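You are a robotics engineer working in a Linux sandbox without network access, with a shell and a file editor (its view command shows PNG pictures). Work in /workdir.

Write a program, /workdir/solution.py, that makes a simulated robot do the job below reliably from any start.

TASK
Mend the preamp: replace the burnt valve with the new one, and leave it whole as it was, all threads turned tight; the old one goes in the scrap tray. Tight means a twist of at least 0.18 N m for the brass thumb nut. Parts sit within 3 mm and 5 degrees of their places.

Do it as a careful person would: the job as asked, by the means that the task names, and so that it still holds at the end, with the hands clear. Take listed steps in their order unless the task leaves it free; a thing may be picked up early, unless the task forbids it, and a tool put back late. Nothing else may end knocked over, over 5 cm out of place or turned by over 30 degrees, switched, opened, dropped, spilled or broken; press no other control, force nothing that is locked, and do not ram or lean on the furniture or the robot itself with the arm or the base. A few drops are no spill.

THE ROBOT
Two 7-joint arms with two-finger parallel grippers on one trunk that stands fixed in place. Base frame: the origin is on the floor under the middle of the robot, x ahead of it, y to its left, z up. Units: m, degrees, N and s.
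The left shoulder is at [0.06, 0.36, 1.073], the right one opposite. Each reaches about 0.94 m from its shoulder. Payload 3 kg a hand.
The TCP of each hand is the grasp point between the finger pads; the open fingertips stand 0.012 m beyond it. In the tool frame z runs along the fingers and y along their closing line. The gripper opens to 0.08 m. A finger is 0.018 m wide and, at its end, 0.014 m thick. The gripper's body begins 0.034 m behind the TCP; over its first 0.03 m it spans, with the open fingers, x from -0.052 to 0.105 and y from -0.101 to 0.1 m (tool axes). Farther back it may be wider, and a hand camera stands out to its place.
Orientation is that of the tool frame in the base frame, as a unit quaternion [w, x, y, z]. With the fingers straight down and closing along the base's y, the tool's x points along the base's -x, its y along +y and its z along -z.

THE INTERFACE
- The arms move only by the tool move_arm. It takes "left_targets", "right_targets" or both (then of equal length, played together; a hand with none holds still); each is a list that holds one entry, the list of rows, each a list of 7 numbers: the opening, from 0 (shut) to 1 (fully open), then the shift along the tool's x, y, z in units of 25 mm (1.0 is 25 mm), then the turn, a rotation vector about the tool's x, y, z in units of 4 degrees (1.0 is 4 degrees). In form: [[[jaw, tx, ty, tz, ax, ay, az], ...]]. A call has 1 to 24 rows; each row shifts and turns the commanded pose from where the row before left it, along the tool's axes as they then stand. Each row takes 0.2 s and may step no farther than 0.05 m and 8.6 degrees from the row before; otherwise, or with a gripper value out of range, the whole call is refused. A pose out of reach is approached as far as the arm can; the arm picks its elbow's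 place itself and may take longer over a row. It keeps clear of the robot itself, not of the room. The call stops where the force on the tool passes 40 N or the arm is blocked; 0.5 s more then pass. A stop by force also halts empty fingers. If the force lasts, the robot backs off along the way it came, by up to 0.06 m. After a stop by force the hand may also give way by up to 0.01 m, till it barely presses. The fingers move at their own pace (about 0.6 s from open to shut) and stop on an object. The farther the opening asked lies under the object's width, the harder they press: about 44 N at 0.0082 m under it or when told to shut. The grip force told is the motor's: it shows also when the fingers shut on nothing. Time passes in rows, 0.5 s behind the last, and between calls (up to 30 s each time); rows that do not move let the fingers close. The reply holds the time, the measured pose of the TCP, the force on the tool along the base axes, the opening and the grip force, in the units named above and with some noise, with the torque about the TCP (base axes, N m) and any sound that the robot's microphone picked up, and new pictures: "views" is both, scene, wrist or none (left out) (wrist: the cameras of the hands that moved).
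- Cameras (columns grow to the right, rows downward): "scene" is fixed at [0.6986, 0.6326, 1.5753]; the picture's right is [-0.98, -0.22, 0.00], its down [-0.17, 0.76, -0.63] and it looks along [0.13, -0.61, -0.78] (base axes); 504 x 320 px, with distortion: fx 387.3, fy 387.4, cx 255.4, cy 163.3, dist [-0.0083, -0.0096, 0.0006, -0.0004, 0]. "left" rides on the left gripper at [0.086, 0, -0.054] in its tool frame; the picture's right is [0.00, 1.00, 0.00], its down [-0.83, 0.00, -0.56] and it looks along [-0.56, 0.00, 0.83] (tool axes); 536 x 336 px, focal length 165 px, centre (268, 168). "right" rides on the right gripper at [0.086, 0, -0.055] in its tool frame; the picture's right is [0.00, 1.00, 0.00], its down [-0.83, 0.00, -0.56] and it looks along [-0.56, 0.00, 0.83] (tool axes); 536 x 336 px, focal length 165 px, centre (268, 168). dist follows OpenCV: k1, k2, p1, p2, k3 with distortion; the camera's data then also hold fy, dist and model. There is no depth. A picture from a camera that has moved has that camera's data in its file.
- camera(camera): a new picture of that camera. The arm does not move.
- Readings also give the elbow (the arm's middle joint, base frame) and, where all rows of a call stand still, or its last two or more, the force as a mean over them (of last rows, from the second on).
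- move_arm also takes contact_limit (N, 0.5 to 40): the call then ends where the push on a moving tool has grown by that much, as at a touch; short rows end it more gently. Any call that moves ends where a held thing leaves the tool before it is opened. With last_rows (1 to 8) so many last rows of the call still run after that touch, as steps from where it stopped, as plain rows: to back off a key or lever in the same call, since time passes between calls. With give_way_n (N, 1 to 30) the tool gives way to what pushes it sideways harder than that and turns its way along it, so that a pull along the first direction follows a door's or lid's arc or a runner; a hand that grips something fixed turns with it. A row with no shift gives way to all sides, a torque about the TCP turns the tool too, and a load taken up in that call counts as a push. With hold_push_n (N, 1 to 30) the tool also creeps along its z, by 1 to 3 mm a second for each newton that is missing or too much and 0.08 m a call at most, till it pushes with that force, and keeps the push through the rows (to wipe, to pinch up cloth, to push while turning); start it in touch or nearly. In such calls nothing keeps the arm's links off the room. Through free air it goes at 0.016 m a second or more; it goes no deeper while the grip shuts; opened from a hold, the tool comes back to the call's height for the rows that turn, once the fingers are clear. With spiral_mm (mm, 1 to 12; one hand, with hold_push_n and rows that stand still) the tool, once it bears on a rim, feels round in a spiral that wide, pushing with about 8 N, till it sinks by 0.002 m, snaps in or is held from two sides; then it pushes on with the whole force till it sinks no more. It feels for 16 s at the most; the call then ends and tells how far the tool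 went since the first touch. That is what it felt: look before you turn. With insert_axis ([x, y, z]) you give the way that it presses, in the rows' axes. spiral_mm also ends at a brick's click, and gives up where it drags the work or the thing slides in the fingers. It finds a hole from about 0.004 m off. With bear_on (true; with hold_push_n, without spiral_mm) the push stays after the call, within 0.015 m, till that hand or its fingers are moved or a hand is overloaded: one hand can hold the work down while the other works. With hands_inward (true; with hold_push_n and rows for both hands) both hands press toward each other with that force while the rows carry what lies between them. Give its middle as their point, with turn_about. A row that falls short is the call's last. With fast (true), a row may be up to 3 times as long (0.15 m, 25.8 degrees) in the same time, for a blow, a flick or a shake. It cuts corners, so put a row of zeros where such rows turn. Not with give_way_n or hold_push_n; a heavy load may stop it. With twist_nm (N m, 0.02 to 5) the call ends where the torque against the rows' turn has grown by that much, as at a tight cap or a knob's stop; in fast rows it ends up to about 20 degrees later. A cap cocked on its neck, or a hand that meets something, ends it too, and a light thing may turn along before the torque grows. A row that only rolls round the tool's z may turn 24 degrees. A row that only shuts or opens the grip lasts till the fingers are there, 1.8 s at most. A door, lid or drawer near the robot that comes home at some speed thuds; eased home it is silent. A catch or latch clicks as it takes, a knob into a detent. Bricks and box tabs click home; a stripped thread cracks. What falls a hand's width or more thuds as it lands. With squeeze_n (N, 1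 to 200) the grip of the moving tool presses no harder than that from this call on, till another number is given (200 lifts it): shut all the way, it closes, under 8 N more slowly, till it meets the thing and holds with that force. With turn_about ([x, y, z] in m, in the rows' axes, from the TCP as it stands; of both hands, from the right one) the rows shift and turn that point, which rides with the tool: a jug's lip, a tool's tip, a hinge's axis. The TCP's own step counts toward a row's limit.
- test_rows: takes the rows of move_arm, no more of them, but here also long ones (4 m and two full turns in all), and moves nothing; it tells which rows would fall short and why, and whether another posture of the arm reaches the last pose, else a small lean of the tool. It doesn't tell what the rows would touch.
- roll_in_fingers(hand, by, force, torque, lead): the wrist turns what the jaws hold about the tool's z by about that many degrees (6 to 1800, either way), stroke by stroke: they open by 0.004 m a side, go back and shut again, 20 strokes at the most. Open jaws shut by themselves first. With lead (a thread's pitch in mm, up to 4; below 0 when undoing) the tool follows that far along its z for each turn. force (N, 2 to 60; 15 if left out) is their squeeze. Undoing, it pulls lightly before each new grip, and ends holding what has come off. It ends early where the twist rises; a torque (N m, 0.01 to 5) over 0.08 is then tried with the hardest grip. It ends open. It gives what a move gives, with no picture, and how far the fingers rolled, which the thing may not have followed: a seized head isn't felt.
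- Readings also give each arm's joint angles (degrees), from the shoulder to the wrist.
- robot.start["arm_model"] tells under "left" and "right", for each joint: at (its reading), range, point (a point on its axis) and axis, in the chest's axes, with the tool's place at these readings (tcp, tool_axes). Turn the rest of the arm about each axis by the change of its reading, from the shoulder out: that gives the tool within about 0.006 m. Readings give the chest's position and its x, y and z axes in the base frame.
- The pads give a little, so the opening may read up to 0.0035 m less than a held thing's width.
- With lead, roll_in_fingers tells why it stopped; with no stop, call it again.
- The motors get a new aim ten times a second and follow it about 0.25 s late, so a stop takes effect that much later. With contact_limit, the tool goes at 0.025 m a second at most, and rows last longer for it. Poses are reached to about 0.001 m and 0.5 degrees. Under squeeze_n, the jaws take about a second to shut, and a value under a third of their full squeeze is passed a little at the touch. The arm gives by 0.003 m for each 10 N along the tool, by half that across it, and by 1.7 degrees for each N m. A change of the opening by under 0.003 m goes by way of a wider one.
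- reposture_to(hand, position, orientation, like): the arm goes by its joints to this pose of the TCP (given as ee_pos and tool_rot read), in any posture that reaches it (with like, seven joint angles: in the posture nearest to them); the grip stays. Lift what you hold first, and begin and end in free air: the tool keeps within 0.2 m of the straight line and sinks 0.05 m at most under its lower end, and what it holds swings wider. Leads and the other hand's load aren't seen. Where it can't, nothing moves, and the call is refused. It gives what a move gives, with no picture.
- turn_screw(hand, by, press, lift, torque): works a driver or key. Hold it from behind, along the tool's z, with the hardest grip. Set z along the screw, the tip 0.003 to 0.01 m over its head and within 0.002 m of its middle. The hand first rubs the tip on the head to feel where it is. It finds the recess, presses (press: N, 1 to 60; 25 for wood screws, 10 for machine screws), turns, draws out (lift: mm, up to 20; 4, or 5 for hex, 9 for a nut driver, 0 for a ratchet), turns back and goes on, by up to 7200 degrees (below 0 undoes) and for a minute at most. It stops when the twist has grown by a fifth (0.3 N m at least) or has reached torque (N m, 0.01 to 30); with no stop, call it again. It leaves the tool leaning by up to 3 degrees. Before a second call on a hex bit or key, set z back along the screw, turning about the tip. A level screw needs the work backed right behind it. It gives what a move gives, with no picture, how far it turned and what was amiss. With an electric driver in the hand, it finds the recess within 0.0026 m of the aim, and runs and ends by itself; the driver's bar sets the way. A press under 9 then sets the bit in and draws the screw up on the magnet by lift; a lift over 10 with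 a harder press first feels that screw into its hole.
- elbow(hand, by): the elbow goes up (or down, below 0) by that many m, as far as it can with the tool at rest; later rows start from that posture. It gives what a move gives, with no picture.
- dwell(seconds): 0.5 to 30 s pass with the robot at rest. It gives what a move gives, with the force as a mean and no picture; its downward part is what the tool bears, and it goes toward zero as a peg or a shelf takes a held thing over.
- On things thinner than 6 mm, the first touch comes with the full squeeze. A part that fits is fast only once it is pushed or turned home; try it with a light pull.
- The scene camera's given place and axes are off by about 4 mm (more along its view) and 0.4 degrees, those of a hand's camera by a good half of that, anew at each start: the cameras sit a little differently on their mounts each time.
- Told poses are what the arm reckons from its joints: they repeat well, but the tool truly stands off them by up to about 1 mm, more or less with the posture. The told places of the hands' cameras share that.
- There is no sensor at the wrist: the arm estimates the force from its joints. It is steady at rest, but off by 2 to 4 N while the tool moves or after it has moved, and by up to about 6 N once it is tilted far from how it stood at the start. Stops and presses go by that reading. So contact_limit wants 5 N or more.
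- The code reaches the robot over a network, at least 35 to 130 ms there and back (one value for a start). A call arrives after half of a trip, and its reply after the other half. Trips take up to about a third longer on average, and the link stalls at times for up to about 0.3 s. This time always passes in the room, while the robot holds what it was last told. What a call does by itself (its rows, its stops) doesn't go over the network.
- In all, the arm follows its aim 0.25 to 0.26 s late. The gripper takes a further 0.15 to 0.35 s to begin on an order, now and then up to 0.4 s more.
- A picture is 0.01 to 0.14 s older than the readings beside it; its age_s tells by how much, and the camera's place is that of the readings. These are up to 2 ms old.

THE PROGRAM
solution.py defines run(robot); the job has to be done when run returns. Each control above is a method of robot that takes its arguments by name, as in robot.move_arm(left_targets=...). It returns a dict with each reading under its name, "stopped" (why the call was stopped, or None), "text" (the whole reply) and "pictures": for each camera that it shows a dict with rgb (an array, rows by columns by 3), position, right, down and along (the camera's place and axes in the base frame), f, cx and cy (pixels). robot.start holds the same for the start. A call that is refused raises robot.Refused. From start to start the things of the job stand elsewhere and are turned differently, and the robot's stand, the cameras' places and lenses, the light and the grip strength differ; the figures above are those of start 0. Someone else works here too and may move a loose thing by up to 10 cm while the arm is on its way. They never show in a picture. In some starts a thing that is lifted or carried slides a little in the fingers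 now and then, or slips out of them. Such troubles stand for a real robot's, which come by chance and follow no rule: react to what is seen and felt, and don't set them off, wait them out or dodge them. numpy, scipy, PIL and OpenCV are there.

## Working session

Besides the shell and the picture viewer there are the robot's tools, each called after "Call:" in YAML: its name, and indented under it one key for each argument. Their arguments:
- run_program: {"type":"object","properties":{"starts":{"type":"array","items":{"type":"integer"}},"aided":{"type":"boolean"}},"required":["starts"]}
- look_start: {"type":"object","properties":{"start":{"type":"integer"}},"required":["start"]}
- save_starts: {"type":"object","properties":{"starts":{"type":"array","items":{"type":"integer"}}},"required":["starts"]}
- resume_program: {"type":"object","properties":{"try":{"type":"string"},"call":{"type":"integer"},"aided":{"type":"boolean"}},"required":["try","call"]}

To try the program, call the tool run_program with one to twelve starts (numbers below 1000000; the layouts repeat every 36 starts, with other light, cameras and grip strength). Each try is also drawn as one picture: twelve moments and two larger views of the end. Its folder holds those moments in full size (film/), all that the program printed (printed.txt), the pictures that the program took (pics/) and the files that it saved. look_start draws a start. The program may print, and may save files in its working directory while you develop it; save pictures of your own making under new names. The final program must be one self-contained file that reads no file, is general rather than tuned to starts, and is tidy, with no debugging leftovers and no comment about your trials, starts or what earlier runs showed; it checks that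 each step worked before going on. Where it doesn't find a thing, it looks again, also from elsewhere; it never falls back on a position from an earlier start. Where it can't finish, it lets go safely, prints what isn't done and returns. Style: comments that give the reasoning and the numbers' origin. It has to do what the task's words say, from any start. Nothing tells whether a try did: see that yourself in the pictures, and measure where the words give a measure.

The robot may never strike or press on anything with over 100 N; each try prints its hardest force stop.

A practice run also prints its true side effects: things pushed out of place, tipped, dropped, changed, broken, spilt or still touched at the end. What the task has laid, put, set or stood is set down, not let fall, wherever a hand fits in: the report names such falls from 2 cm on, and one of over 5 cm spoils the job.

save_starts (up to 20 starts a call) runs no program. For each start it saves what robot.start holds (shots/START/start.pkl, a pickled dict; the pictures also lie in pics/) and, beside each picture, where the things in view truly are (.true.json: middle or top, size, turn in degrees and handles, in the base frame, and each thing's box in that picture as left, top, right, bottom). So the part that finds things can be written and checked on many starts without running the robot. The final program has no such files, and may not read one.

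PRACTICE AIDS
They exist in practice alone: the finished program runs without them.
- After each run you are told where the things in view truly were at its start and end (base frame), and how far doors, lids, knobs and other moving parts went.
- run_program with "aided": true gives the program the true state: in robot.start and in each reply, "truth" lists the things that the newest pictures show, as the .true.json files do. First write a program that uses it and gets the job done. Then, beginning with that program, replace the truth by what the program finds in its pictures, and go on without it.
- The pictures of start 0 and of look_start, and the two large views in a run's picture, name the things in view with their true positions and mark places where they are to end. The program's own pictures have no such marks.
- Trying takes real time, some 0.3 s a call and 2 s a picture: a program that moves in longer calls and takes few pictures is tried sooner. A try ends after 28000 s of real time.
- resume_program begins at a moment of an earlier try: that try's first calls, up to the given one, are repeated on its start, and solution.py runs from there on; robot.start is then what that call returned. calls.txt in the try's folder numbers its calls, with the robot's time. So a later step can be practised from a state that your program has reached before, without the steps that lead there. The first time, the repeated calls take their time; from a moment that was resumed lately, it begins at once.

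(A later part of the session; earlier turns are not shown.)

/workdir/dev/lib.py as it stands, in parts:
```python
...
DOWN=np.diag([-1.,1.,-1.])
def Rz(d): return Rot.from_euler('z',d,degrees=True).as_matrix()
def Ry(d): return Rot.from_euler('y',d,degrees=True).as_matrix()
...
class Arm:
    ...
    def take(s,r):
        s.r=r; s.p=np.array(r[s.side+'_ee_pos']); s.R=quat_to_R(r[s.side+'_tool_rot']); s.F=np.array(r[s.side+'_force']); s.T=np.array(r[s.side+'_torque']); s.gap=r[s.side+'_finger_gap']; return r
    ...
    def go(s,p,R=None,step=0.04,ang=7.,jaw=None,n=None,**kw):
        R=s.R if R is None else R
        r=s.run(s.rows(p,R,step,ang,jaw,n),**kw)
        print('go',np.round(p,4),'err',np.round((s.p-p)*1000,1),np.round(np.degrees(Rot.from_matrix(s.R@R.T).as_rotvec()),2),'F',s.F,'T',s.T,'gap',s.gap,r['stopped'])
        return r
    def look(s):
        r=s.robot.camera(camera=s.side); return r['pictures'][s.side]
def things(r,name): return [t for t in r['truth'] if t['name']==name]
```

View /workdir/runs/005_start0/film.png

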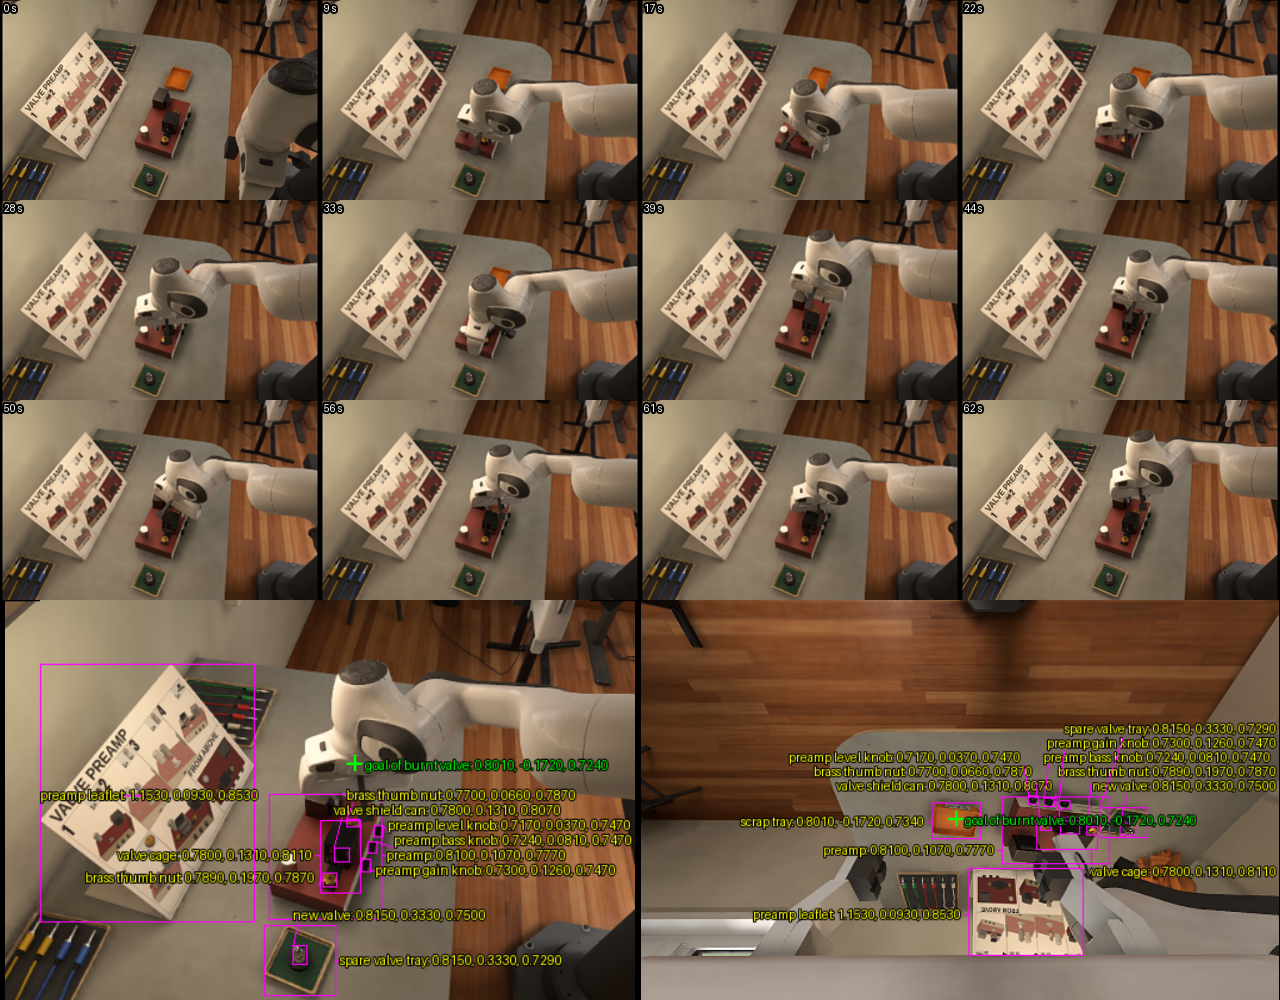

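```bash
cd /workdir; cat > dev/geo.py <<'E'
import numpy as np,pickle,json
from scipy.spatial.transform import Rotation as Rot
from lib import *
def boxpts(lo,hi,d=0.003):
    ax=[np.linspace(l,h,max(2,int(np.ceil((h-l)/d))+1)) for l,h in zip(lo,hi)]
    G=np.stack(np.meshgrid(*ax,indexing='ij'),-1)
    m=np.ones(G.shape[:3],bool); m[1:-1,1:-1,1:-1]=False
    return G[m]
def tool(gap):
    body=boxpts([-.02,-.103,-.125],[.02,.103,-.034]); body[:,0]*=np.interp(-body[:,2],[.034,.06,.10],[1,1.2,1.6])
    box=boxpts([-.052,-.021,-.087],[-.029,.021,-.045])
    cam=boxpts([.064,-.021,-.09],[.106,.021,-.038])
    f=boxpts([-.009,gap/2,-.008],[.009,gap/2+.014,.012],.002); k=boxpts([-.0105,gap/2,-.034],[.0105,gap/2+.027,-.012],.002)
    fing=np.r_[f,k,f*[1,-1,1],k*[1,-1,1]]
    return dict(body=body,box=box,cam=cam,fing=fing)
# environment in a frame centred on the valve socket: x right, y back, z base
ENV=dict(cage=([-.027,-.026,.776],[.027,.026,.846]),flange=([-.082,-.014,.776],[.082,.014,.779]),
 chassis=([-.105,-.042,.72],[.145,.108,.776]),knobs=([0,-.058,.736],[.115,-.04,.758]),
 trafo=([.066,.052,.776],[.136,.099,.834]),bulge=([.075,.046,.776],[.127,.099,.827]),cap=([-.086,.064,.776],[-.058,.092,.822]),table=([-1,-1,0],[1,1,.72]))
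def sdf(P,lo,hi):
    lo=np.array(lo);hi=np.array(hi); q=np.abs(P-(lo+hi)/2)-(hi-lo)/2
    return np.linalg.norm(np.maximum(q,0),axis=1)+np.minimum(q.max(1),0)
def leanR(az,lean,camup):
    # az: horizontal direction in which the fingers point (deg, in the frame's x,y)
    R=Rz(az)@Ry(-lean)@DOWN
    return R@Rz(180) if camup else R
def clear(T,p,R,env=ENV,skip=()):
    best=(9,None)
    for a,P in T.items():
        W=P@R.T+p
        for b,(lo,hi) in env.items():
            if (a,b) in skip: continue
            d=sdf(W,lo,hi).min()
            if d<best[0]: best=(d,a+'/'+b)
    return best
if __name__=='__main__':
    T=tool(.036)
    for nut,sg in ((.066,1),(-.066,-1)):
      for camup in (1,0):
        print('nut',nut,'camup',camup)
        als=range(0,111,10); print('    '+''.join(f'{a:16d}' for a in als))
        for lean in (15,25,35,45,55,65):
            t=np.radians(lean); z=.7815+.012*np.cos(t)+.009*np.sin(t)
            out=.012*np.sin(t)-.009*np.cos(t)   # lowest corner on the axis
            out=max(out,0)+0.002
            row=''
            for al in als:
                az=90+sg*al; d=np.array([np.cos(np.radians(az)),np.sin(np.radians(az)),0])
                c,w=clear(T,np.array([nut,0,z])-out*d,leanR(az,lean,camup),skip=[('fing','flange'),('fing','chassis')])
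                row+=f'{c*1000:5.0f} {w[:10]:10s}'
            print(f'{lean:3d} ',row,round(z,4),round(out,4))
E
cd dev; python3 geo.py
```

```text
nut 0.066 camup 1
                   0              10              20              30              40              50              60              70              80              90             100             110
 15    -17 body/cage   -15 body/cage   -13 body/cage    -8 body/cage    -3 body/trafo   -6 body/trafo   -9 body/trafo  -11 body/trafo  -11 body/trafo  -11 body/trafo  -11 body/trafo   -9 body/trafo 0.7954 0.002
 25    -15 body/cage   -13 body/cage   -10 body/cage    -3 body/cage    -0 body/trafo   -5 body/trafo   -9 body/trafo  -13 body/trafo  -15 body/trafo  -15 body/trafo  -15 body/trafo  -13 body/trafo 0.7962 0.002
 35    -14 body/cage   -10 body/cage    -4 body/cage     0 fing/cage     2 body/trafo   -4 body/trafo   -9 body/trafo  -15 body/trafo  -19 body/trafo  -21 body/trafo  -21 body/trafo  -17 body/trafo 0.7965 0.002
 45    -11 body/cage    -4 fing/cage    -2 fing/cage     3 fing/cage     8 fing/cage    -1 body/trafo   -8 body/trafo  -14 body/trafo  -20 body/trafo  -23 body/trafo  -23 body/trafo  -22 body/trafo 0.7963 0.0041
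 55     -6 fing/cage    -3 fing/cage     0 fing/cage     7 fing/cage     3 box/chassi    3 body/trafo   -6 body/trafo  -13 body/trafo  -20 body/trafo  -23 body/trafo  -24 body/bulge  -23 body/trafo 0.7958 0.0067
 65     -6 fing/cage    -3 fing/cage     4 fing/cage     6 box/chassi   -2 box/chassi   -9 box/chassi   -9 box/chassi  -11 body/trafo  -19 body/trafo  -23 body/trafo  -23 body/trafo  -22 body/trafo 0.7947 0.0091
nut 0.066 camup 0
                   0              10              20              30              40              50              60              70              80              90             100             110
 15    -17 body/cage   -15 body/cage   -13 body/cage    -8 body/cage    -3 body/trafo   -6 body/trafo   -9 body/trafo  -11 body/trafo  -11 body/trafo  -11 body/trafo  -11 body/trafo   -9 body/trafo 0.7954 0.002
 25    -15 body/cage   -13 body/cage   -10 body/cage    -3 body/cage    -0 body/trafo   -5 body/trafo   -9 body/trafo  -13 body/trafo  -15 body/trafo  -15 body/trafo  -15 body/trafo  -13 body/trafo 0.7962 0.002
 35    -14 body/cage   -10 body/cage    -4 body/cage     0 fing/cage     2 body/trafo   -4 body/trafo   -9 body/trafo  -15 body/trafo  -19 body/trafo  -21 body/trafo  -21 body/trafo  -17 body/trafo 0.7965 0.002
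 45    -11 body/cage    -4 fing/cage    -2 fing/cage     3 fing/cage     4 cam/chassi   -3 cam/chassi   -8 body/trafo  -14 body/trafo  -20 body/trafo  -23 body/trafo  -23 body/trafo  -22 body/trafo 0.7963 0.0041
 55     -6 fing/cage    -3 fing/cage     0 fing/cage     4 cam/knobs     2 cam/chassi   -8 cam/chassi  -10 cam/chassi  -13 body/trafo  -20 body/trafo  -23 body/trafo  -24 body/bulge  -23 body/trafo 0.7958 0.0067
 65     -6 fing/cage    -5 cam/table    -5 cam/table    -5 cam/table    -5 cam/table   -11 cam/chassi  -13 cam/chassi  -14 cam/chassi  -19 body/trafo  -23 body/trafo  -23 body/trafo  -22 body/trafo 0.7947 0.0091
nut -0.066 camup 1
                   0              10              20              30              40              50              60              70              80              90             100             110
 15    -17 body/cage   -15 body/cage   -13 body/cage    -8 body/cage    -2 body/cage     3 cam/cage      3 cam/cage      3 cam/cage      3 cam/cage      3 cam/cage      1 body/cap      1 body/cap   0.7954 0.002
 25    -15 body/cage   -13 body/cage   -10 body/cage    -3 body/cage     3 fing/cage    10 fing/cage    12 cam/cage     12 cam/cage      8 body/cap      3 body/cap     -2 body/cap     -3 body/cap   0.7962 0.002
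 35    -14 body/cage   -10 body/cage    -4 body/cage     0 fing/cage     6 fing/cage     9 fing/cage    12 fing/cage    16 body/cap      9 body/cap      3 body/cap     -4 body/cap     -9 body/cap   0.7965 0.002
 45    -11 body/cage    -4 fing/cage    -2 fing/cage     3 fing/cage     8 fing/cage    10 fing/cage    14 fing/cage    18 fing/cage    13 body/cap      5 body/cap     -4 body/cap    -10 body/cap   0.7963 0.0041
 55     -6 fing/cage    -3 fing/cage     0 fing/cage     7 fing/cage     9 fing/cage    12 fing/cage    16 fing/cage    20 fing/cage    17 body/cap      8 body/cap     -2 body/cap    -10 body/cap   0.7958 0.0067
 65     -6 fing/cage    -3 fing/cage     4 fing/cage     8 fing/cage     9 box/chassi   10 box/chassi   12 box/chassi   15 body/chass   15 body/chass   13 body/cap     -0 body/cap     -9 body/cap   0.7947 0.0091
nut -0.066 camup 0
                   0              10              20              30              40              50              60              70              80              90             100             110
 15    -17 body/cage   -15 body/cage   -13 body/cage    -8 body/cage    -2 body/cage     5 body/cage     5 box/cage      6 box/cage      6 box/cage      4 body/cap      1 body/cap      1 body/cap   0.7954 0.002
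 25    -15 body/cage   -13 body/cage   -10 body/cage    -3 body/cage     3 fing/cage    10 fing/cage    13 fing/cage    13 body/cap      8 body/cap      3 body/cap     -2 body/cap     -3 body/cap   0.7962 0.002
 35    -14 body/cage   -10 body/cage    -4 body/cage     0 fing/cage     6 fing/cage     9 fing/cage    12 fing/cage    16 body/cap      9 body/cap      3 body/cap     -4 body/cap     -9 body/cap   0.7965 0.002
 45    -11 body/cage    -4 fing/cage    -2 fing/cage     3 fing/cage     8 fing/cage    10 fing/cage    14 fing/cage    18 fing/cage    13 body/cap      5 body/cap     -4 body/cap    -10 body/cap   0.7963 0.0041
 55     -6 fing/cage    -3 fing/cage     0 fing/cage     7 fing/cage     9 fing/cage    11 cam/table    11 cam/table    11 cam/table    11 cam/table     8 body/cap     -2 body/cap    -10 body/cap   0.7958 0.0067
 65     -6 fing/cage    -5 cam/table    -5 cam/table    -5 cam/table    -5 cam/table    -5 cam/table    -5 cam/table    -5 cam/table    -5 cam/table    -5 cam/table    -5 cam/table    -9 body/cap   0.7947 0.0091
```

```bash
cd /workdir; cat > dev/e4.py <<'E'
def st(L,tag=''):
    r=L.r; print(tag,'t',r['t'],'p',L.p,'yaw',round(np.degrees(np.arctan2(-L.R[1,0],-L.R[0,0])),1),'F',L.F,'T',L.T,'gap',L.gap,r[L.side+'_gripper_force'],r['stopped'], {k:v for k,v in r.items() if not k.startswith(('left','right','chest')) and k not in('text','truth','pictures','t','stopped')})
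def run(robot):
    L=Arm(robot,'left')
    nuts=sorted([t['centre'] for t in things(robot.start,'brass thumb nut')],key=lambda c:-c[1])
    yaw=things(robot.start,'preamp')[0]['yaw']
    n=nuts[0]
    R=Rz(yaw-22)@DOWN
    L.go([n[0],n[1],0.88],R,jaw=0.45)
    L.go([n[0],n[1],0.825],R)
    for z in (0.806,0.804,0.8025):
        L.go([n[0],n[1],z],R,step=0.005,jaw=0.45)
        L.run([[0,0,0,0,0,0,0]]*3,squeeze_n=20); st(L,'grip')
        L.run([[0.45,0,0,0,0,0,0]]*3); st(L,'open')
    L.look()
    L.run([[0,0,0,0,0,0,0]]*3,squeeze_n=200); st(L,'grip')
    for i in range(8):
        L.run([[0,0,0,0,0,0,-0.5]]); st(L,'turn')
    L.run([[0,0,0,0,0,0,-1]]*7); st(L,'turn')
    print(things(robot.camera(camera='left'),'brass thumb nut'))
    for k in range(40):
        L.run([[0.45,0,0,0,0,0,0]]*3+[[0.45,0,0,0,0,0,5.5]]*2)
        L.run([[0,0,0,0,0,0,0]]+[[0,0,0,0,0,0,0]]*2,squeeze_n=20)
        L.run([[0,0,0,0,0,0,-2.75]]*4); st(L,f'stroke {k}')
        if k%8==7: print(things(robot.camera(camera='left'),'brass thumb nut'))
E
cat dev/lib.py dev/e4.py > solution.py
```

```text
(no output)
```

Call:
run_program:
  starts: [0]
  aided: true

```text
start 0: the program ran to its end; ended at 253 s after 148 calls; force stops 0; side effects: cage nut is still touched; picture: runs/006_start0/film.png
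truly, at the start (base frame, m): preamp middle [0.81, 0.107, 0.777], turned -98.0 degrees; valve cage middle [0.78, 0.131, 0.811], turned -98.0 degrees; new valve middle [0.815, 0.333, 0.75], turned -100.0 degrees; valve shield can middle [0.78, 0.131, 0.807], turned -98.0 degrees; brass thumb nut middle [0.789, 0.197, 0.787], turned -98.0 degrees; brass thumb nut middle [0.77, 0.066, 0.787], turned -98.0 degrees; scrap tray top [0.801, -0.172, 0.724], turned -99.0 degrees; spare valve tray middle [0.815, 0.333, 0.729], turned -100.0 degrees; preamp gain knob middle [0.73, 0.126, 0.747], turned to 47.0 degrees (shut 0.0, open 300.0)
truly, at the end (base frame, m): preamp middle [0.81, 0.107, 0.777], turned -98.0 degrees; valve cage middle [0.779, 0.131, 0.811], turned -98.0 degrees; new valve middle [0.815, 0.333, 0.75], turned -100.0 degrees; valve shield can middle [0.779, 0.131, 0.807], turned -98.0 degrees; brass thumb nut middle [0.789, 0.197, 0.792], turned -53.0 degrees; brass thumb nut middle [0.77, 0.066, 0.787], turned -98.0 degrees; scrap tray top [0.801, -0.172, 0.724], turned -99.0 degrees; preamp gain knob middle [0.73, 0.126, 0.747], turned to 47.0 degrees (shut 0.0, open 300.0); preamp bass knob middle [0.724, 0.081, 0.747], turned to 65.0 degrees (shut 0.0, open 300.0); spare valve tray middle [0.815, 0.333, 0.729], turned -100.0 degrees; preamp level knob middle [0.717, 0.037, 0.747], turned to 83.0 degrees (shut 0.0, open 300.0); preamp leaflet middle [1.153, 0.093, 0.853], turned -95.0 degrees; scrap tray middle [0.801, -0.172, 0.734], turned -99.0 degrees
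truly, parts that move: preamp gain knob turns from 0 (shut) to 300 (open) degrees: 47 at the start, 47 to 47 on the way, 47 at the end; preamp bass knob turns from 0 (shut) to 300 (open) degrees: 65 at the start, 65 to 65 on the way, 65 at the end; preamp level knob turns from 0 (shut) to 300 (open) degrees: 83 at the start, 83 to 83 on the way, 83 at the end
ot_top_z': [0.779, 0.795]}]
stroke 24 t 169.7 p [0.7886 0.1973 0.8022] yaw -75.9 F [ 0.5 -1.  -1.5] T [-0.17 -0.18  0.27] gap 0.0238 17.0 None {}
stroke 25 t 175.2 p [0.7886 0.1973 0.8028] yaw -75.8 F [ 0.6 -0.9  2.3] T [0.01 0.   0.19] gap 0.0238 17.2 None {}
stroke 26 t 180.9 p [0.7887 0.1972 0.8026] yaw -75.9 F [ 0.  -0.3 -0.8] T [-0.18 -0.16  0.21] gap 0.0238 16.5 None {}
stroke 27 t 186.4 p [0.7885 0.1975 0.8024] yaw -75.9 F [-0.1 -0.3 -0.2] T [-0.15 -0.06  0.2 ] gap 0.0238 16.4 None {}
stroke 28 t 191.6 p [0.7886 0.1975 0.8025] yaw -76.0 F [0.9 0.1 0.8] T [-0.14  0.13  0.23] gap 0.0238 16.8 None {}
stroke 29 t 196.9 p [0.7886 0.1972 0.8021] yaw -75.8 F [-0.8 -0.8  0.1] T [-0.35 -0.23  0.19] gap 0.0238 16.7 None {}
stroke 30 t 202.5 p [0.7888 0.1971 0.8024] yaw -75.8 F [-0.8 -1.   0.2] T [ 0.02 -0.22  0.12] gap 0.0238 16.6 None {}
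stroke 31 t 208.0 p [0.7886 0.197  0.8023] yaw -75.9 F [-0.6 -0.3 -1.2] T [-0.12 -0.19  0.14] gap 0.0238 17.2 None {}
[{'name': 'brass thumb nut', 'centre': [0.789, 0.197, 0.791], 'size': [0.026, 0.026, 0.016], 'yaw': -54.0, 'tilt': 0, 'foot_top_z': [0.783, 0.799]}, {'name': 'brass thumb nut', 'centre': [0.77, 0.066, 0.787], 'size': [0.026, 0.026, 0.016], 'yaw': -98.0, 'tilt': 0, 'foot_top_z': [0.779, 0.795]}]
stroke 32 t 213.8 p [0.7885 0.1973 0.8026] yaw -75.8 F [-0.3  0.3 -1. ] T [-0.19 -0.16  0.17] gap 0.0238 17.1 None {}
stroke 33 t 219.5 p [0.7885 0.1971 0.8025] yaw -75.9 F [ 0.7 -1.  -1.2] T [-0.12 -0.17  0.14] gap 0.0238 17.2 None {}
stroke 34 t 225.2 p [0.7884 0.1973 0.8027] yaw -76.0 F [-0.7  0.2 -0.5] T [-0.29 -0.19  0.24] gap 0.0238 16.6 None {}
stroke 35 t 230.8 p [0.7885 0.1968 0.8026] yaw -76.0 F [ 0.7 -0.7 -0.3] T [-0.02 -0.07  0.18] gap 0.0238 17.2 None {}
stroke 36 t 236.5 p [0.7885 0.1969 0.8022] yaw -75.8 F [-0.8 -1.9  0.8] T [-0.04 -0.25  0.24] gap 0.0238 16.9 None {}
stroke 37 t 242.0 p [0.7885 0.197  0.8026] yaw -76.0 F [-0.3  0.4  0.1] T [-0.06 -0.02  0.06] gap 0.0238 16.9 None {}
stroke 38 t 247.7 p [0.7886 0.1969 0.8025] yaw -76.0 F [ 1.  -0.6 -0.7] T [-0.15  0.02  0.27] gap 0.0238 17.0 None {}
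stroke 39 t 253.2 p [0.7885 0.1975 0.8026] yaw -75.8 F [-0.7 -0.7 -0.5] T [-0.14 -0.15  0.23] gap 0.0238 16.7 None {}
[{'name': 'brass thumb nut', 'centre': [0.789, 0.197, 0.792], 'size': [0.026, 0.026, 0.016], 'yaw': -53.0, 'tilt': 0, 'foot_top_z': [0.784, 0.8]}, {'name': 'brass thumb nut', 'centre': [0.77, 0.066, 0.787], 'size': [0.026, 0.026, 0.016], 'yaw': -98.0, 'tilt': 0, 'foot_top_z': [0.779, 0.795]}]
```

```bash
cd /workdir; cut -c1-330 runs/006_start0/printed.txt
```

```text
go [0.789 0.197 0.88 ] err [-0.9 -0.3  1. ] [ 0.16 -0.04 -0.25] F [-1.2 -0.8  0.4] T [-0.04 -0.15  0.15] gap 0.0358 None
go [0.789 0.197 0.825] err [ 0.4 -0.4  0.9] [-0.06  0.1  -0.16] F [-0.7 -0.4  0.2] T [-0.14 -0.03  0.07] gap 0.0358 None
go [0.789 0.197 0.806] err [-0.1  0.1 -1.4] [-0.06  0.1   0.41] F [-0.3 -0.3 -0.1] T [-0.23  0.01  0.22] gap 0.0358 None
grip t 8.9 p [0.7891 0.1971 0.8045] yaw -119.6 F [-0.3  0.   0. ] T [-0.25 -0.01  0.25] gap 0.0234 16.8 None {}
open t 10.5 p [0.7891 0.1971 0.8045] yaw -119.6 F [-0.9  0.3  0.1] T [-0.28 -0.06  0.24] gap 0.0364 0.0 None {}
go [0.789 0.197 0.804] err [0.2 0.2 0.6] [-0.06  0.1  -0.1 ] F [-0.6  0.1  0.1] T [-0.26 -0.03  0.25] gap 0.0364 None
grip t 13.4 p [0.7892 0.1972 0.8045] yaw -120.1 F [-0.5  0.2  0.2] T [-0.24 -0.07  0.24] gap 0.0234 16.6 None {}
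open t 15.0 p [0.7892 0.1972 0.8044] yaw -120.1 F [-0.4 -0.1  0.4] T [-0.23 -0.04  0.27] gap 0.0364 0.0 None {}
go [0.789  0.197  0.8025] err [ 0.   0.2 -0.5] [ 0.11 -0.2  -0.1 ] F [-0.7  0.7  0.1] T [-0.38 -0.1   0.24] gap 0.0364 None
grip t 18.0 p [0.7887 0.197  0.8024] yaw -120.2 F [-1.2  0.7  0.7] T [-0.36 -0.06  0.23] gap 0.0235 16.8 None {}
open t 19.7 p [0.7887 0.197  0.8024] yaw -120.2 F [-0.3  0.6 -0.3] T [-0.37 -0.02  0.25] gap 0.0365 0.0 None {}
grip t 21.4 p [0.7887 0.197  0.8024] yaw -120.2 F [-1.2  0.8 -0.2] T [-0.37 -0.07  0.26] gap 0.0232 44.3 None {}
turn t 22.3 p [0.7888 0.197  0.8024] yaw -118.2 F [-1.   0.8 -0.8] T [-0.31 -0.1   0.26] gap 0.0232 44.1 None {}
turn t 23.1 p [0.7888 0.197  0.8024] yaw -116.2 F [-0.1  0.1 -0.8] T [-0.28 -0.05  0.19] gap 0.0232 44.0 None {}
turn t 23.9 p [0.7888 0.197  0.8024] yaw -114.0 F [-0.3  0.1 -0.2] T [-0.26 -0.03  0.19] gap 0.0232 44.1 None {}
turn t 24.8 p [0.7888 0.197  0.8024] yaw -111.8 F [-0.2 -0.1 -0.2] T [-0.29 -0.01  0.13] gap 0.0232 44.1 None {}
turn t 25.6 p [0.7888 0.197  0.8024] yaw -110.4 F [-1.3  0.2 -0.2] T [-0.27 -0.16  0.14] gap 0.0232 44.0 None {}
turn t 26.4 p [0.7888 0.197  0.8024] yaw -108.1 F [-1.2 -0.4 -0.4] T [-0.23 -0.06  0.19] gap 0.0232 44.2 None {}
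turn t 27.2 p [0.7888 0.197  0.8024] yaw -106.0 F [-1.1  0.3 -0.8] T [-0.3  -0.08  0.17] gap 0.0232 44.3 None {}
turn t 28.1 p [0.7888 0.197  0.8025] yaw -104.0 F [-1.4  0.2 -1.2] T [-0.27 -0.17  0.24] gap 0.0232 44.2 None {}
turn t 30.1 p [0.7888 0.197  0.8025] yaw -75.9 F [-2.4 -0.4  0. ] T [-0.17 -0.31  0.28] gap 0.0232 43.9 None {}
[{'name': 'brass thumb nut', 'centre': [0.789, 0.197, 0.787], 'size': [0.026, 0.026, 0.016], 'yaw': -54.0, 'tilt': 0, 'foot_top_z': [0.779, 0.795]}, {'name': 'brass thumb nut', 'centre': [0.77, 0.066, 0.787], 'size': [0.026, 0.026, 0.016], 'yaw': -98.0, 'tilt': 0, 'foot_top_z': [0.779, 0.795]}]
stroke 0 t 36.0 p [0.7888 0.1976 0.802 ] yaw -75.9 F [ 1.1 -1.4  0.7] T [-0.23 -0.08  0.14] gap 0.0235 16.8 None {}
stroke 1 t 41.7 p [0.7889 0.1971 0.8025] yaw -76.0 F [-0.3  1.   1.5] T [-0.08 -0.15  0.13] gap 0.0235 16.8 None {}
stroke 2 t 47.5 p [0.7889 0.1968 0.8025] yaw -75.9 F [-1.5 -0.3 -0.8] T [-0.28 -0.28  0.16] gap 0.0235 16.6 None {}
stroke 3 t 53.2 p [0.7888 0.1973 0.8023] yaw -75.9 F [ 0.4 -1.3  0.6] T [-0.2   0.04  0.2 ] gap 0.0235 16.9 None {}
stroke 4 t 58.4 p [0.7888 0.1972 0.8027] yaw -75.8 F [-1.3  0.1  0.4] T [-0.27  0.    0.16] gap 0.0235 16.4 None {}
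stroke 5 t 63.8 p [0.7887 0.1974 0.8022] yaw -76.0 F [-0.8 -0.9  0.1] T [-0.2  -0.06  0.21] gap 0.0234 21.1 None {}
stroke 6 t 69.1 p [0.7888 0.1973 0.8024] yaw -75.8 F [ 0.3 -0.8 -1.1] T [-0.08 -0.01  0.21] gap 0.0234 21.1 None {}
stroke 7 t 74.8 p [0.7888 0.197  0.8019] yaw -75.9 F [-0.9  0.5  1.6] T [-0.22 -0.1   0.2 ] gap 0.0238 17.6 None {}
[{'name': 'brass thumb nut', 'centre': [0.789, 0.197, 0.788], 'size': [0.026, 0.026, 0.016], 'yaw': -54.0, 'tilt': 0, 'foot_top_z': [0.78, 0.796]}, {'name': 'brass thumb nut', 'centre': [0.77, 0.066, 0.787], 'size': [0.026, 0.026, 0.016], 'yaw': -98.0, 'tilt': 0, 'foot_top_z': [0.779, 0.795]}]
stroke 8 t 80.6 p [0.7888 0.1969 0.8023] yaw -75.9 F [ 0.3 -0.9 -0.9] T [-0.03 -0.05  0.23] gap 0.0235 16.8 None {}
stroke 9 t 86.0 p [0.7887 0.1971 0.8024] yaw -75.7 F [-0.6  0.2 -1.3] T [-0.3  -0.18  0.11] gap 0.0235 16.0 None {}
stroke 10 t 91.8 p [0.7889 0.1969 0.8029] yaw -75.8 F [-0.5 -0.4  1.4] T [-0.23 -0.13  0.14] gap 0.0235 16.5 None {}
stroke 11 t 97.3 p [0.7885 0.1973 0.8019] yaw -76.0 F [-0.5 -1.4  0. ] T [-0.03 -0.02  0.16] gap 0.0238 16.8 None {}
stroke 12 t 102.8 p [0.7888 0.1967 0.8024] yaw -75.7 F [-0.9 -1.4 -0.1] T [-0.07 -0.35  0.24] gap 0.0238 17.2 None {}
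stroke 13 t 108.5 p [0.7887 0.197  0.8025] yaw -75.9 F [-0.4  0.2  0.6] T [ 0.08 -0.03  0.12] gap 0.0238 17.3 None {}
stroke 14 t 114.1 p [0.7886 0.1974 0.802 ] yaw -75.8 F [-0.1 -0.6 -0.3] T [-0.26 -0.11  0.18] gap 0.0238 17.5 None {}
stroke 15 t 119.6 p [0.7886 0.1971 0.8022] yaw -75.7 F [ 0.1  0.  -0.8] T [-0.16 -0.05  0.2 ] gap 0.0238 17.0 None {}
[{'name': 'brass thumb nut', 'centre': [0.789, 0.197, 0.789], 'size': [0.026, 0.026, 0.016], 'yaw': -54.0, 'tilt': 0, 'foot_top_z': [0.781, 0.797]}, {'name': 'brass thumb nut', 'centre': [0.77, 0.066, 0.787], 'size': [0.026, 0.026, 0.016], 'yaw': -98.0, 'tilt': 0, 'foot_top_z': [0.779, 0.795]}]
stroke 16 t 125.0 p [0.7885 0.1972 0.8028] yaw -75.7 F [ 0.6 -1.9 -0.8] T [-0.07 -0.13  0.21] gap 0.0238 16.8 None {}
stroke 17 t 130.7 p [0.7886 0.1969 0.8025] yaw -75.9 F [-1.4 -0.2  0.5] T [-0.17 -0.39  0.29] gap 0.0238 17.6 None {}
stroke 18 t 136.4 p [0.7886 0.1974 0.8022] yaw -75.6 F [-0.2  0.1  0.2] T [-0.02 -0.28  0.23] gap 0.0238 17.5 None {}
stroke 19 t 142.1 p [0.7887 0.1971 0.8025] yaw -75.7 F [ 0.3  0.2 -0.3] T [-0.24 -0.08  0.18] gap 0.0238 17.3 None {}
stroke 20 t 148.0 p [0.7887 0.1974 0.8024] yaw -75.9 F [-0.4 -1.7  0.3] T [ 0.1  -0.11  0.14] gap 0.0238 15.7 None {}
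stroke 21 t 153.5 p [0.7886 0.1973 0.8027] yaw -75.7 F [-0.6  0.1  1.7] T [-0.1  -0.16  0.1 ] gap 0.0238 17.4 None {}
stroke 22 t 159.1 p [0.7887 0.1972 0.8023] yaw -75.9 F [ 0.2 -0.7 -1.6] T [-0.14 -0.08  0.17] gap 0.0238 17.4 None {}
stroke 23 t 164.3 p [0.7883 0.1975 0.8026] yaw -75.7 F [-1.  -0.5 -1. ] T [-0.05 -0.17  0.06] gap 0.0238 17.5 None {}
[{'name': 'brass thumb nut', 'centre': [0.789, 0.197, 0.79], 'size': [0.026, 0.026, 0.016], 'yaw': -53.0, 'tilt': 0, 'foot_top_z': [0.782, 0.798]}, {'name': 'brass thumb nut', 'centre': [0.77, 0.066, 0.787], 'size': [0.026, 0.026, 0.016], 'yaw': -98.0, 'tilt': 0, 'foot_top_z': [0.779, 0.795]}]
stroke 24 t 169.7 p [0.7886 0.1973 0.8022] yaw -75.9 F [ 0.5 -1.  -1.5] T [-0.17 -0.18  0.27] gap 0.0238 17.0 None {}
stroke 25 t 175.2 p [0.7886 0.1973 0.8028] yaw -75.8 F [ 0.6 -0.9  2.3] T [0.01 0.   0.19] gap 0.0238 17.2 None {}
stroke 26 t 180.9 p [0.7887 0.1972 0.8026] yaw -75.9 F [ 0.  -0.3 -0.8] T [-0.18 -0.16  0.21] gap 0.0238 16.5 None {}
stroke 27 t 186.4 p [0.7885 0.1975 0.8024] yaw -75.9 F [-0.1 -0.3 -0.2] T [-0.15 -0.06  0.2 ] gap 0.0238 16.4 None {}
stroke 28 t 191.6 p [0.7886 0.1975 0.8025] yaw -76.0 F [0.9 0.1 0.8] T [-0.14  0.13  0.23] gap 0.0238 16.8 None {}
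stroke 29 t 196.9 p [0.7886 0.1972 0.8021] yaw -75.8 F [-0.8 -0.8  0.1] T [-0.35 -0.23  0.19] gap 0.0238 16.7 None {}
stroke 30 t 202.5 p [0.7888 0.1971 0.8024] yaw -75.8 F [-0.8 -1.   0.2] T [ 0.02 -0.22  0.12] gap 0.0238 16.6 None {}
stroke 31 t 208.0 p [0.7886 0.197  0.8023] yaw -75.9 F [-0.6 -0.3 -1.2] T [-0.12 -0.19  0.14] gap 0.0238 17.2 None {}
[{'name': 'brass thumb nut', 'centre': [0.789, 0.197, 0.791], 'size': [0.026, 0.026, 0.016], 'yaw': -54.0, 'tilt': 0, 'foot_top_z': [0.783, 0.799]}, {'name': 'brass thumb nut', 'centre': [0.77, 0.066, 0.787], 'size': [0.026, 0.026, 0.016], 'yaw': -98.0, 'tilt': 0, 'foot_top_z': [0.779, 0.795]}]
stroke 32 t 213.8 p [0.7885 0.1973 0.8026] yaw -75.8 F [-0.3  0.3 -1. ] T [-0.19 -0.16  0.17] gap 0.0238 17.1 None {}
stroke 33 t 219.5 p [0.7885 0.1971 0.8025] yaw -75.9 F [ 0.7 -1.  -1.2] T [-0.12 -0.17  0.14] gap 0.0238 17.2 None {}
stroke 34 t 225.2 p [0.7884 0.1973 0.8027] yaw -76.0 F [-0.7  0.2 -0.5] T [-0.29 -0.19  0.24] gap 0.0238 16.6 None {}
stroke 35 t 230.8 p [0.7885 0.1968 0.8026] yaw -76.0 F [ 0.7 -0.7 -0.3] T [-0.02 -0.07  0.18] gap 0.0238 17.2 None {}
stroke 36 t 236.5 p [0.7885 0.1969 0.8022] yaw -75.8 F [-0.8 -1.9  0.8] T [-0.04 -0.25  0.24] gap 0.0238 16.9 None {}
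stroke 37 t 242.0 p [0.7885 0.197  0.8026] yaw -76.0 F [-0.3  0.4  0.1] T [-0.06 -0.02  0.06] gap 0.0238 16.9 None {}
stroke 38 t 247.7 p [0.7886 0.1969 0.8025] yaw -76.0 F [ 1.  -0.6 -0.7] T [-0.15  0.02  0.27] gap 0.0238 17.0 None {}
stroke 39 t 253.2 p [0.7885 0.1975 0.8026] yaw -75.8 F [-0.7 -0.7 -0.5] T [-0.14 -0.15  0.23] gap 0.0238 16.7 None {}
[{'name': 'brass thumb nut', 'centre': [0.789, 0.197, 0.792], 'size': [0.026, 0.026, 0.016], 'yaw': -53.0, 'tilt': 0, 'foot_top_z': [0.784, 0.8]}, {'name': 'brass thumb nut', 'centre': [0.77, 0.066, 0.787], 'size': [0.026, 0.026, 0.016], 'yaw': -98.0, 'tilt': 0, 'foot_top_z': [0.779, 0.795]}]
```

```bash
cd /workdir; ls runs/006_start0/pics | grep left.png; cat > dev/crop.py <<'E'
import sys
from PIL import Image
import numpy as np
# crop.py out cols scale x0 y0 x1 y1 gamma rot files
out,cols,scale=sys.argv[1],int(sys.argv[2]),float(sys.argv[3]); box=tuple(map(int,sys.argv[4:8])); g=float(sys.argv[8]); rot=int(sys.argv[9])
ims=[Image.open(f).convert('RGB').crop(box).rotate(rot) for f in sys.argv[10:]]
ims=[Image.fromarray((255*(np.array(i)/255.)**g).astype(np.uint8)).resize((int(i.width*scale),int(i.height*scale)),Image.BICUBIC) for i in ims]
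w,h=ims[0].size
M=Image.new('RGB',(w*cols,h*((len(ims)+cols-1)//cols)))
for k,i in enumerate(ims): M.paste(i,(k%cols*w,k//cols*h))
M.save(out)
E
F=($(ls runs/006_start0/pics/*left.png)); python3 dev/crop.py v.png 2 5 198 150 338 270 0.6 180 ${F[1]} ${F[-1]}
```

```text
000_left.png
015_left.png
028_left.png
061_left.png
094_left.png
124_left.png
153_left.png
182_left.png
```

View /workdir/v.png

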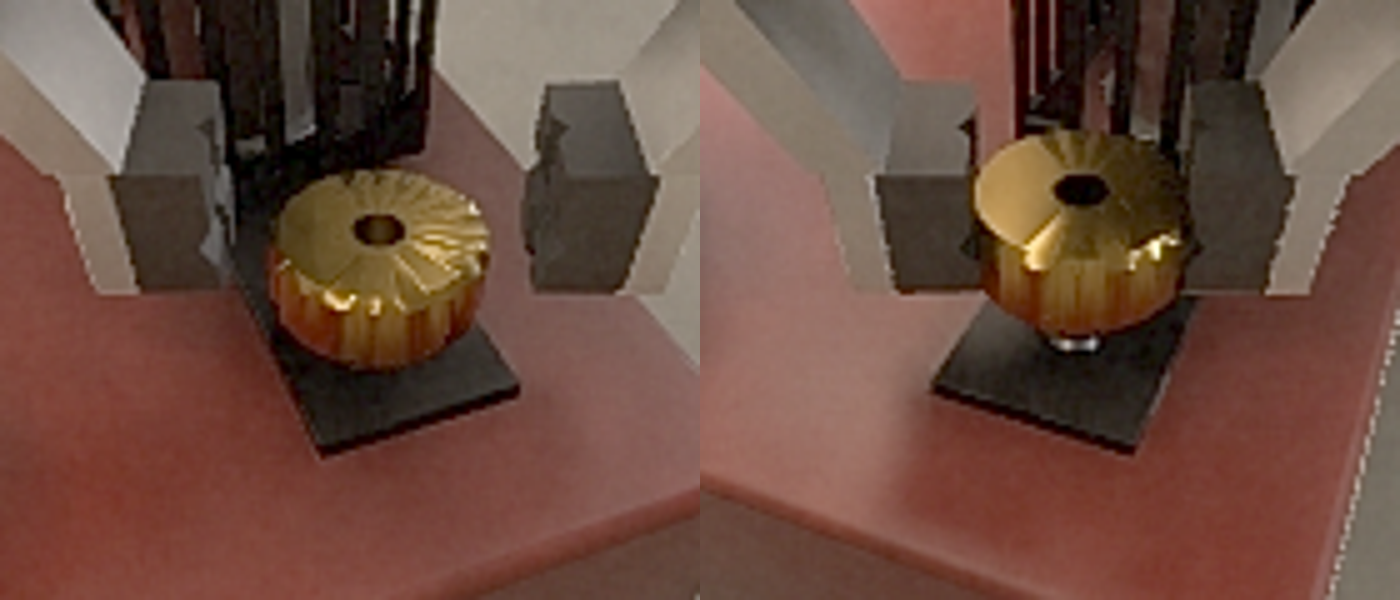

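```bash
cd /workdir; cat >> dev/lib.py <<'E'
def st(L,tag=''):
    r=L.r; print(tag,'t',r['t'],'p',L.p,'yaw',round(np.degrees(np.arctan2(-L.R[0,1],L.R[1,1])),1),'F',L.F,'T',L.T,'gap',L.gap,r[L.side+'_gripper_force'],(r['stopped'] or '')[:90], {k:v for k,v in r.items() if not k.startswith(('left','right','chest')) and k not in('text','truth','pictures','t','stopped')} or '')
def tr(robot,side,*names):
    r=robot.camera(camera=side)
    print('   TRUE',[(t['name'][-5:],t.get('centre'),t.get('yaw'),t.get('tilt')) for t in r['truth'] if any(n in t['name'] for n in names)])
    return r
def path(L,pts,**kw):
    rows=[];p=L.p.copy()
    for q in pts:
        rows.append([L.jaw]+(L.R.T@(np.array(q)-p)/0.025).tolist()+[0,0,0]); p=np.array(q)
    return L.run(rows,**kw)
E
cat > dev/e5.py <<'E'
def run(robot):
    L=Arm(robot,'left')
    nuts=sorted([t['centre'] for t in things(robot.start,'brass thumb nut')],key=lambda c:-c[1])
    yaw=things(robot.start,'preamp')[0]['yaw']
    n=np.array(nuts[0])
    R=Rz(yaw-22)@DOWN
    L.go([n[0],n[1],0.88],R,jaw=0.45)
    L.go([n[0],n[1],0.825],R)
    L.go([n[0],n[1],0.803],R,step=0.008)
    if yaw==-98:
        for by in (-44,-20):
            r=L.take(robot.roll_in_fingers(hand='left',by=by,force=30,lead=-1)); st(L,'roll'); print(r['text'][:300])
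            tr(robot,'left','nut')
        L.go([n[0],n[1],0.9],R,jaw=0.45)
        L.go([0.7,0.35,0.95],DOWN)
        r=L.take(robot.roll_in_fingers(hand='left',by=-360,force=15,lead=-1)); st(L,'roll'); print(r['text'])
        return
    L.run([[0,0,0,0,0,0,0]],squeeze_n=200); st(L,'grip')
    L.run([[0,0,0,0,0,0,-1.83]]*6); st(L,'turn')
    L.run([[0.45,0,0,0,0,0,0]]+[[0.45,0,0,0,0,0,5.5]]); L.jaw=.45; st(L,'open')
    tr(robot,'left','nut')
    c=np.array([n[0],n[1],0.803]); R=L.R
    if yaw==-91:
        # rack
        L.go(c,R,jaw=0.36); st(L)
        for e in (0.0015,0.002,0.0025,0.003):
            loop=[(-6,e),(0,e),(6,e),(6,-e),(0,-e),(-6,-e)]
            pts=[c+R@np.array([x*0.001,y,0]) for x,y in loop]
            path(L,[c+R@np.array([-.006,0,0])]+pts+pts+[c+R@np.array([-.006,0,0]),c]); st(L,f'rack {e}')
            tr(robot,'left','nut','cage')
    else:
        L.go(c+[0,0,0.015],R); L.run([[0,0,0,0,0,0,0]]); L.jaw=0
        R2=R@Ry(-12)
        tip=np.array([0.009,0,0.012]); 
        if (R2@tip)[2]>(R2@(tip*[-1,1,1]))[2]: tip[0]*=-1
        print('tip',tip)
        rad=0.008
        def at(a,z): return np.array([n[0]+rad*np.cos(a),n[1]+rad*np.sin(a),z])-R2@tip
        L.go(at(0,0.80),R2)
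        L.go(at(0,0.79),R2,step=0.001,contact_limit=5); z=L.p[2]+(R2@tip)[2]; print('z',z)
        for k in range(3):
            path(L,[at(a,z-0.0008+0.001*k+a/2/np.pi*0.001) for a in np.radians(np.arange(0,361,30))]); st(L,'crank')
            tr(robot,'left','nut','cage')
            path(L,[at(a,z-0.0008+0.001*k+0.001) for a in np.radians(np.arange(0,91,30))]); st(L,'crank90')
            tr(robot,'left','nut','cage')
            path(L,[at(a,z-0.0008+0.001*k+0.001) for a in np.radians(np.arange(90,-1,-30))]); st(L,'crank-90')
E
cat dev/lib.py dev/e5.py > solution.py
```

```text
(no output)
```

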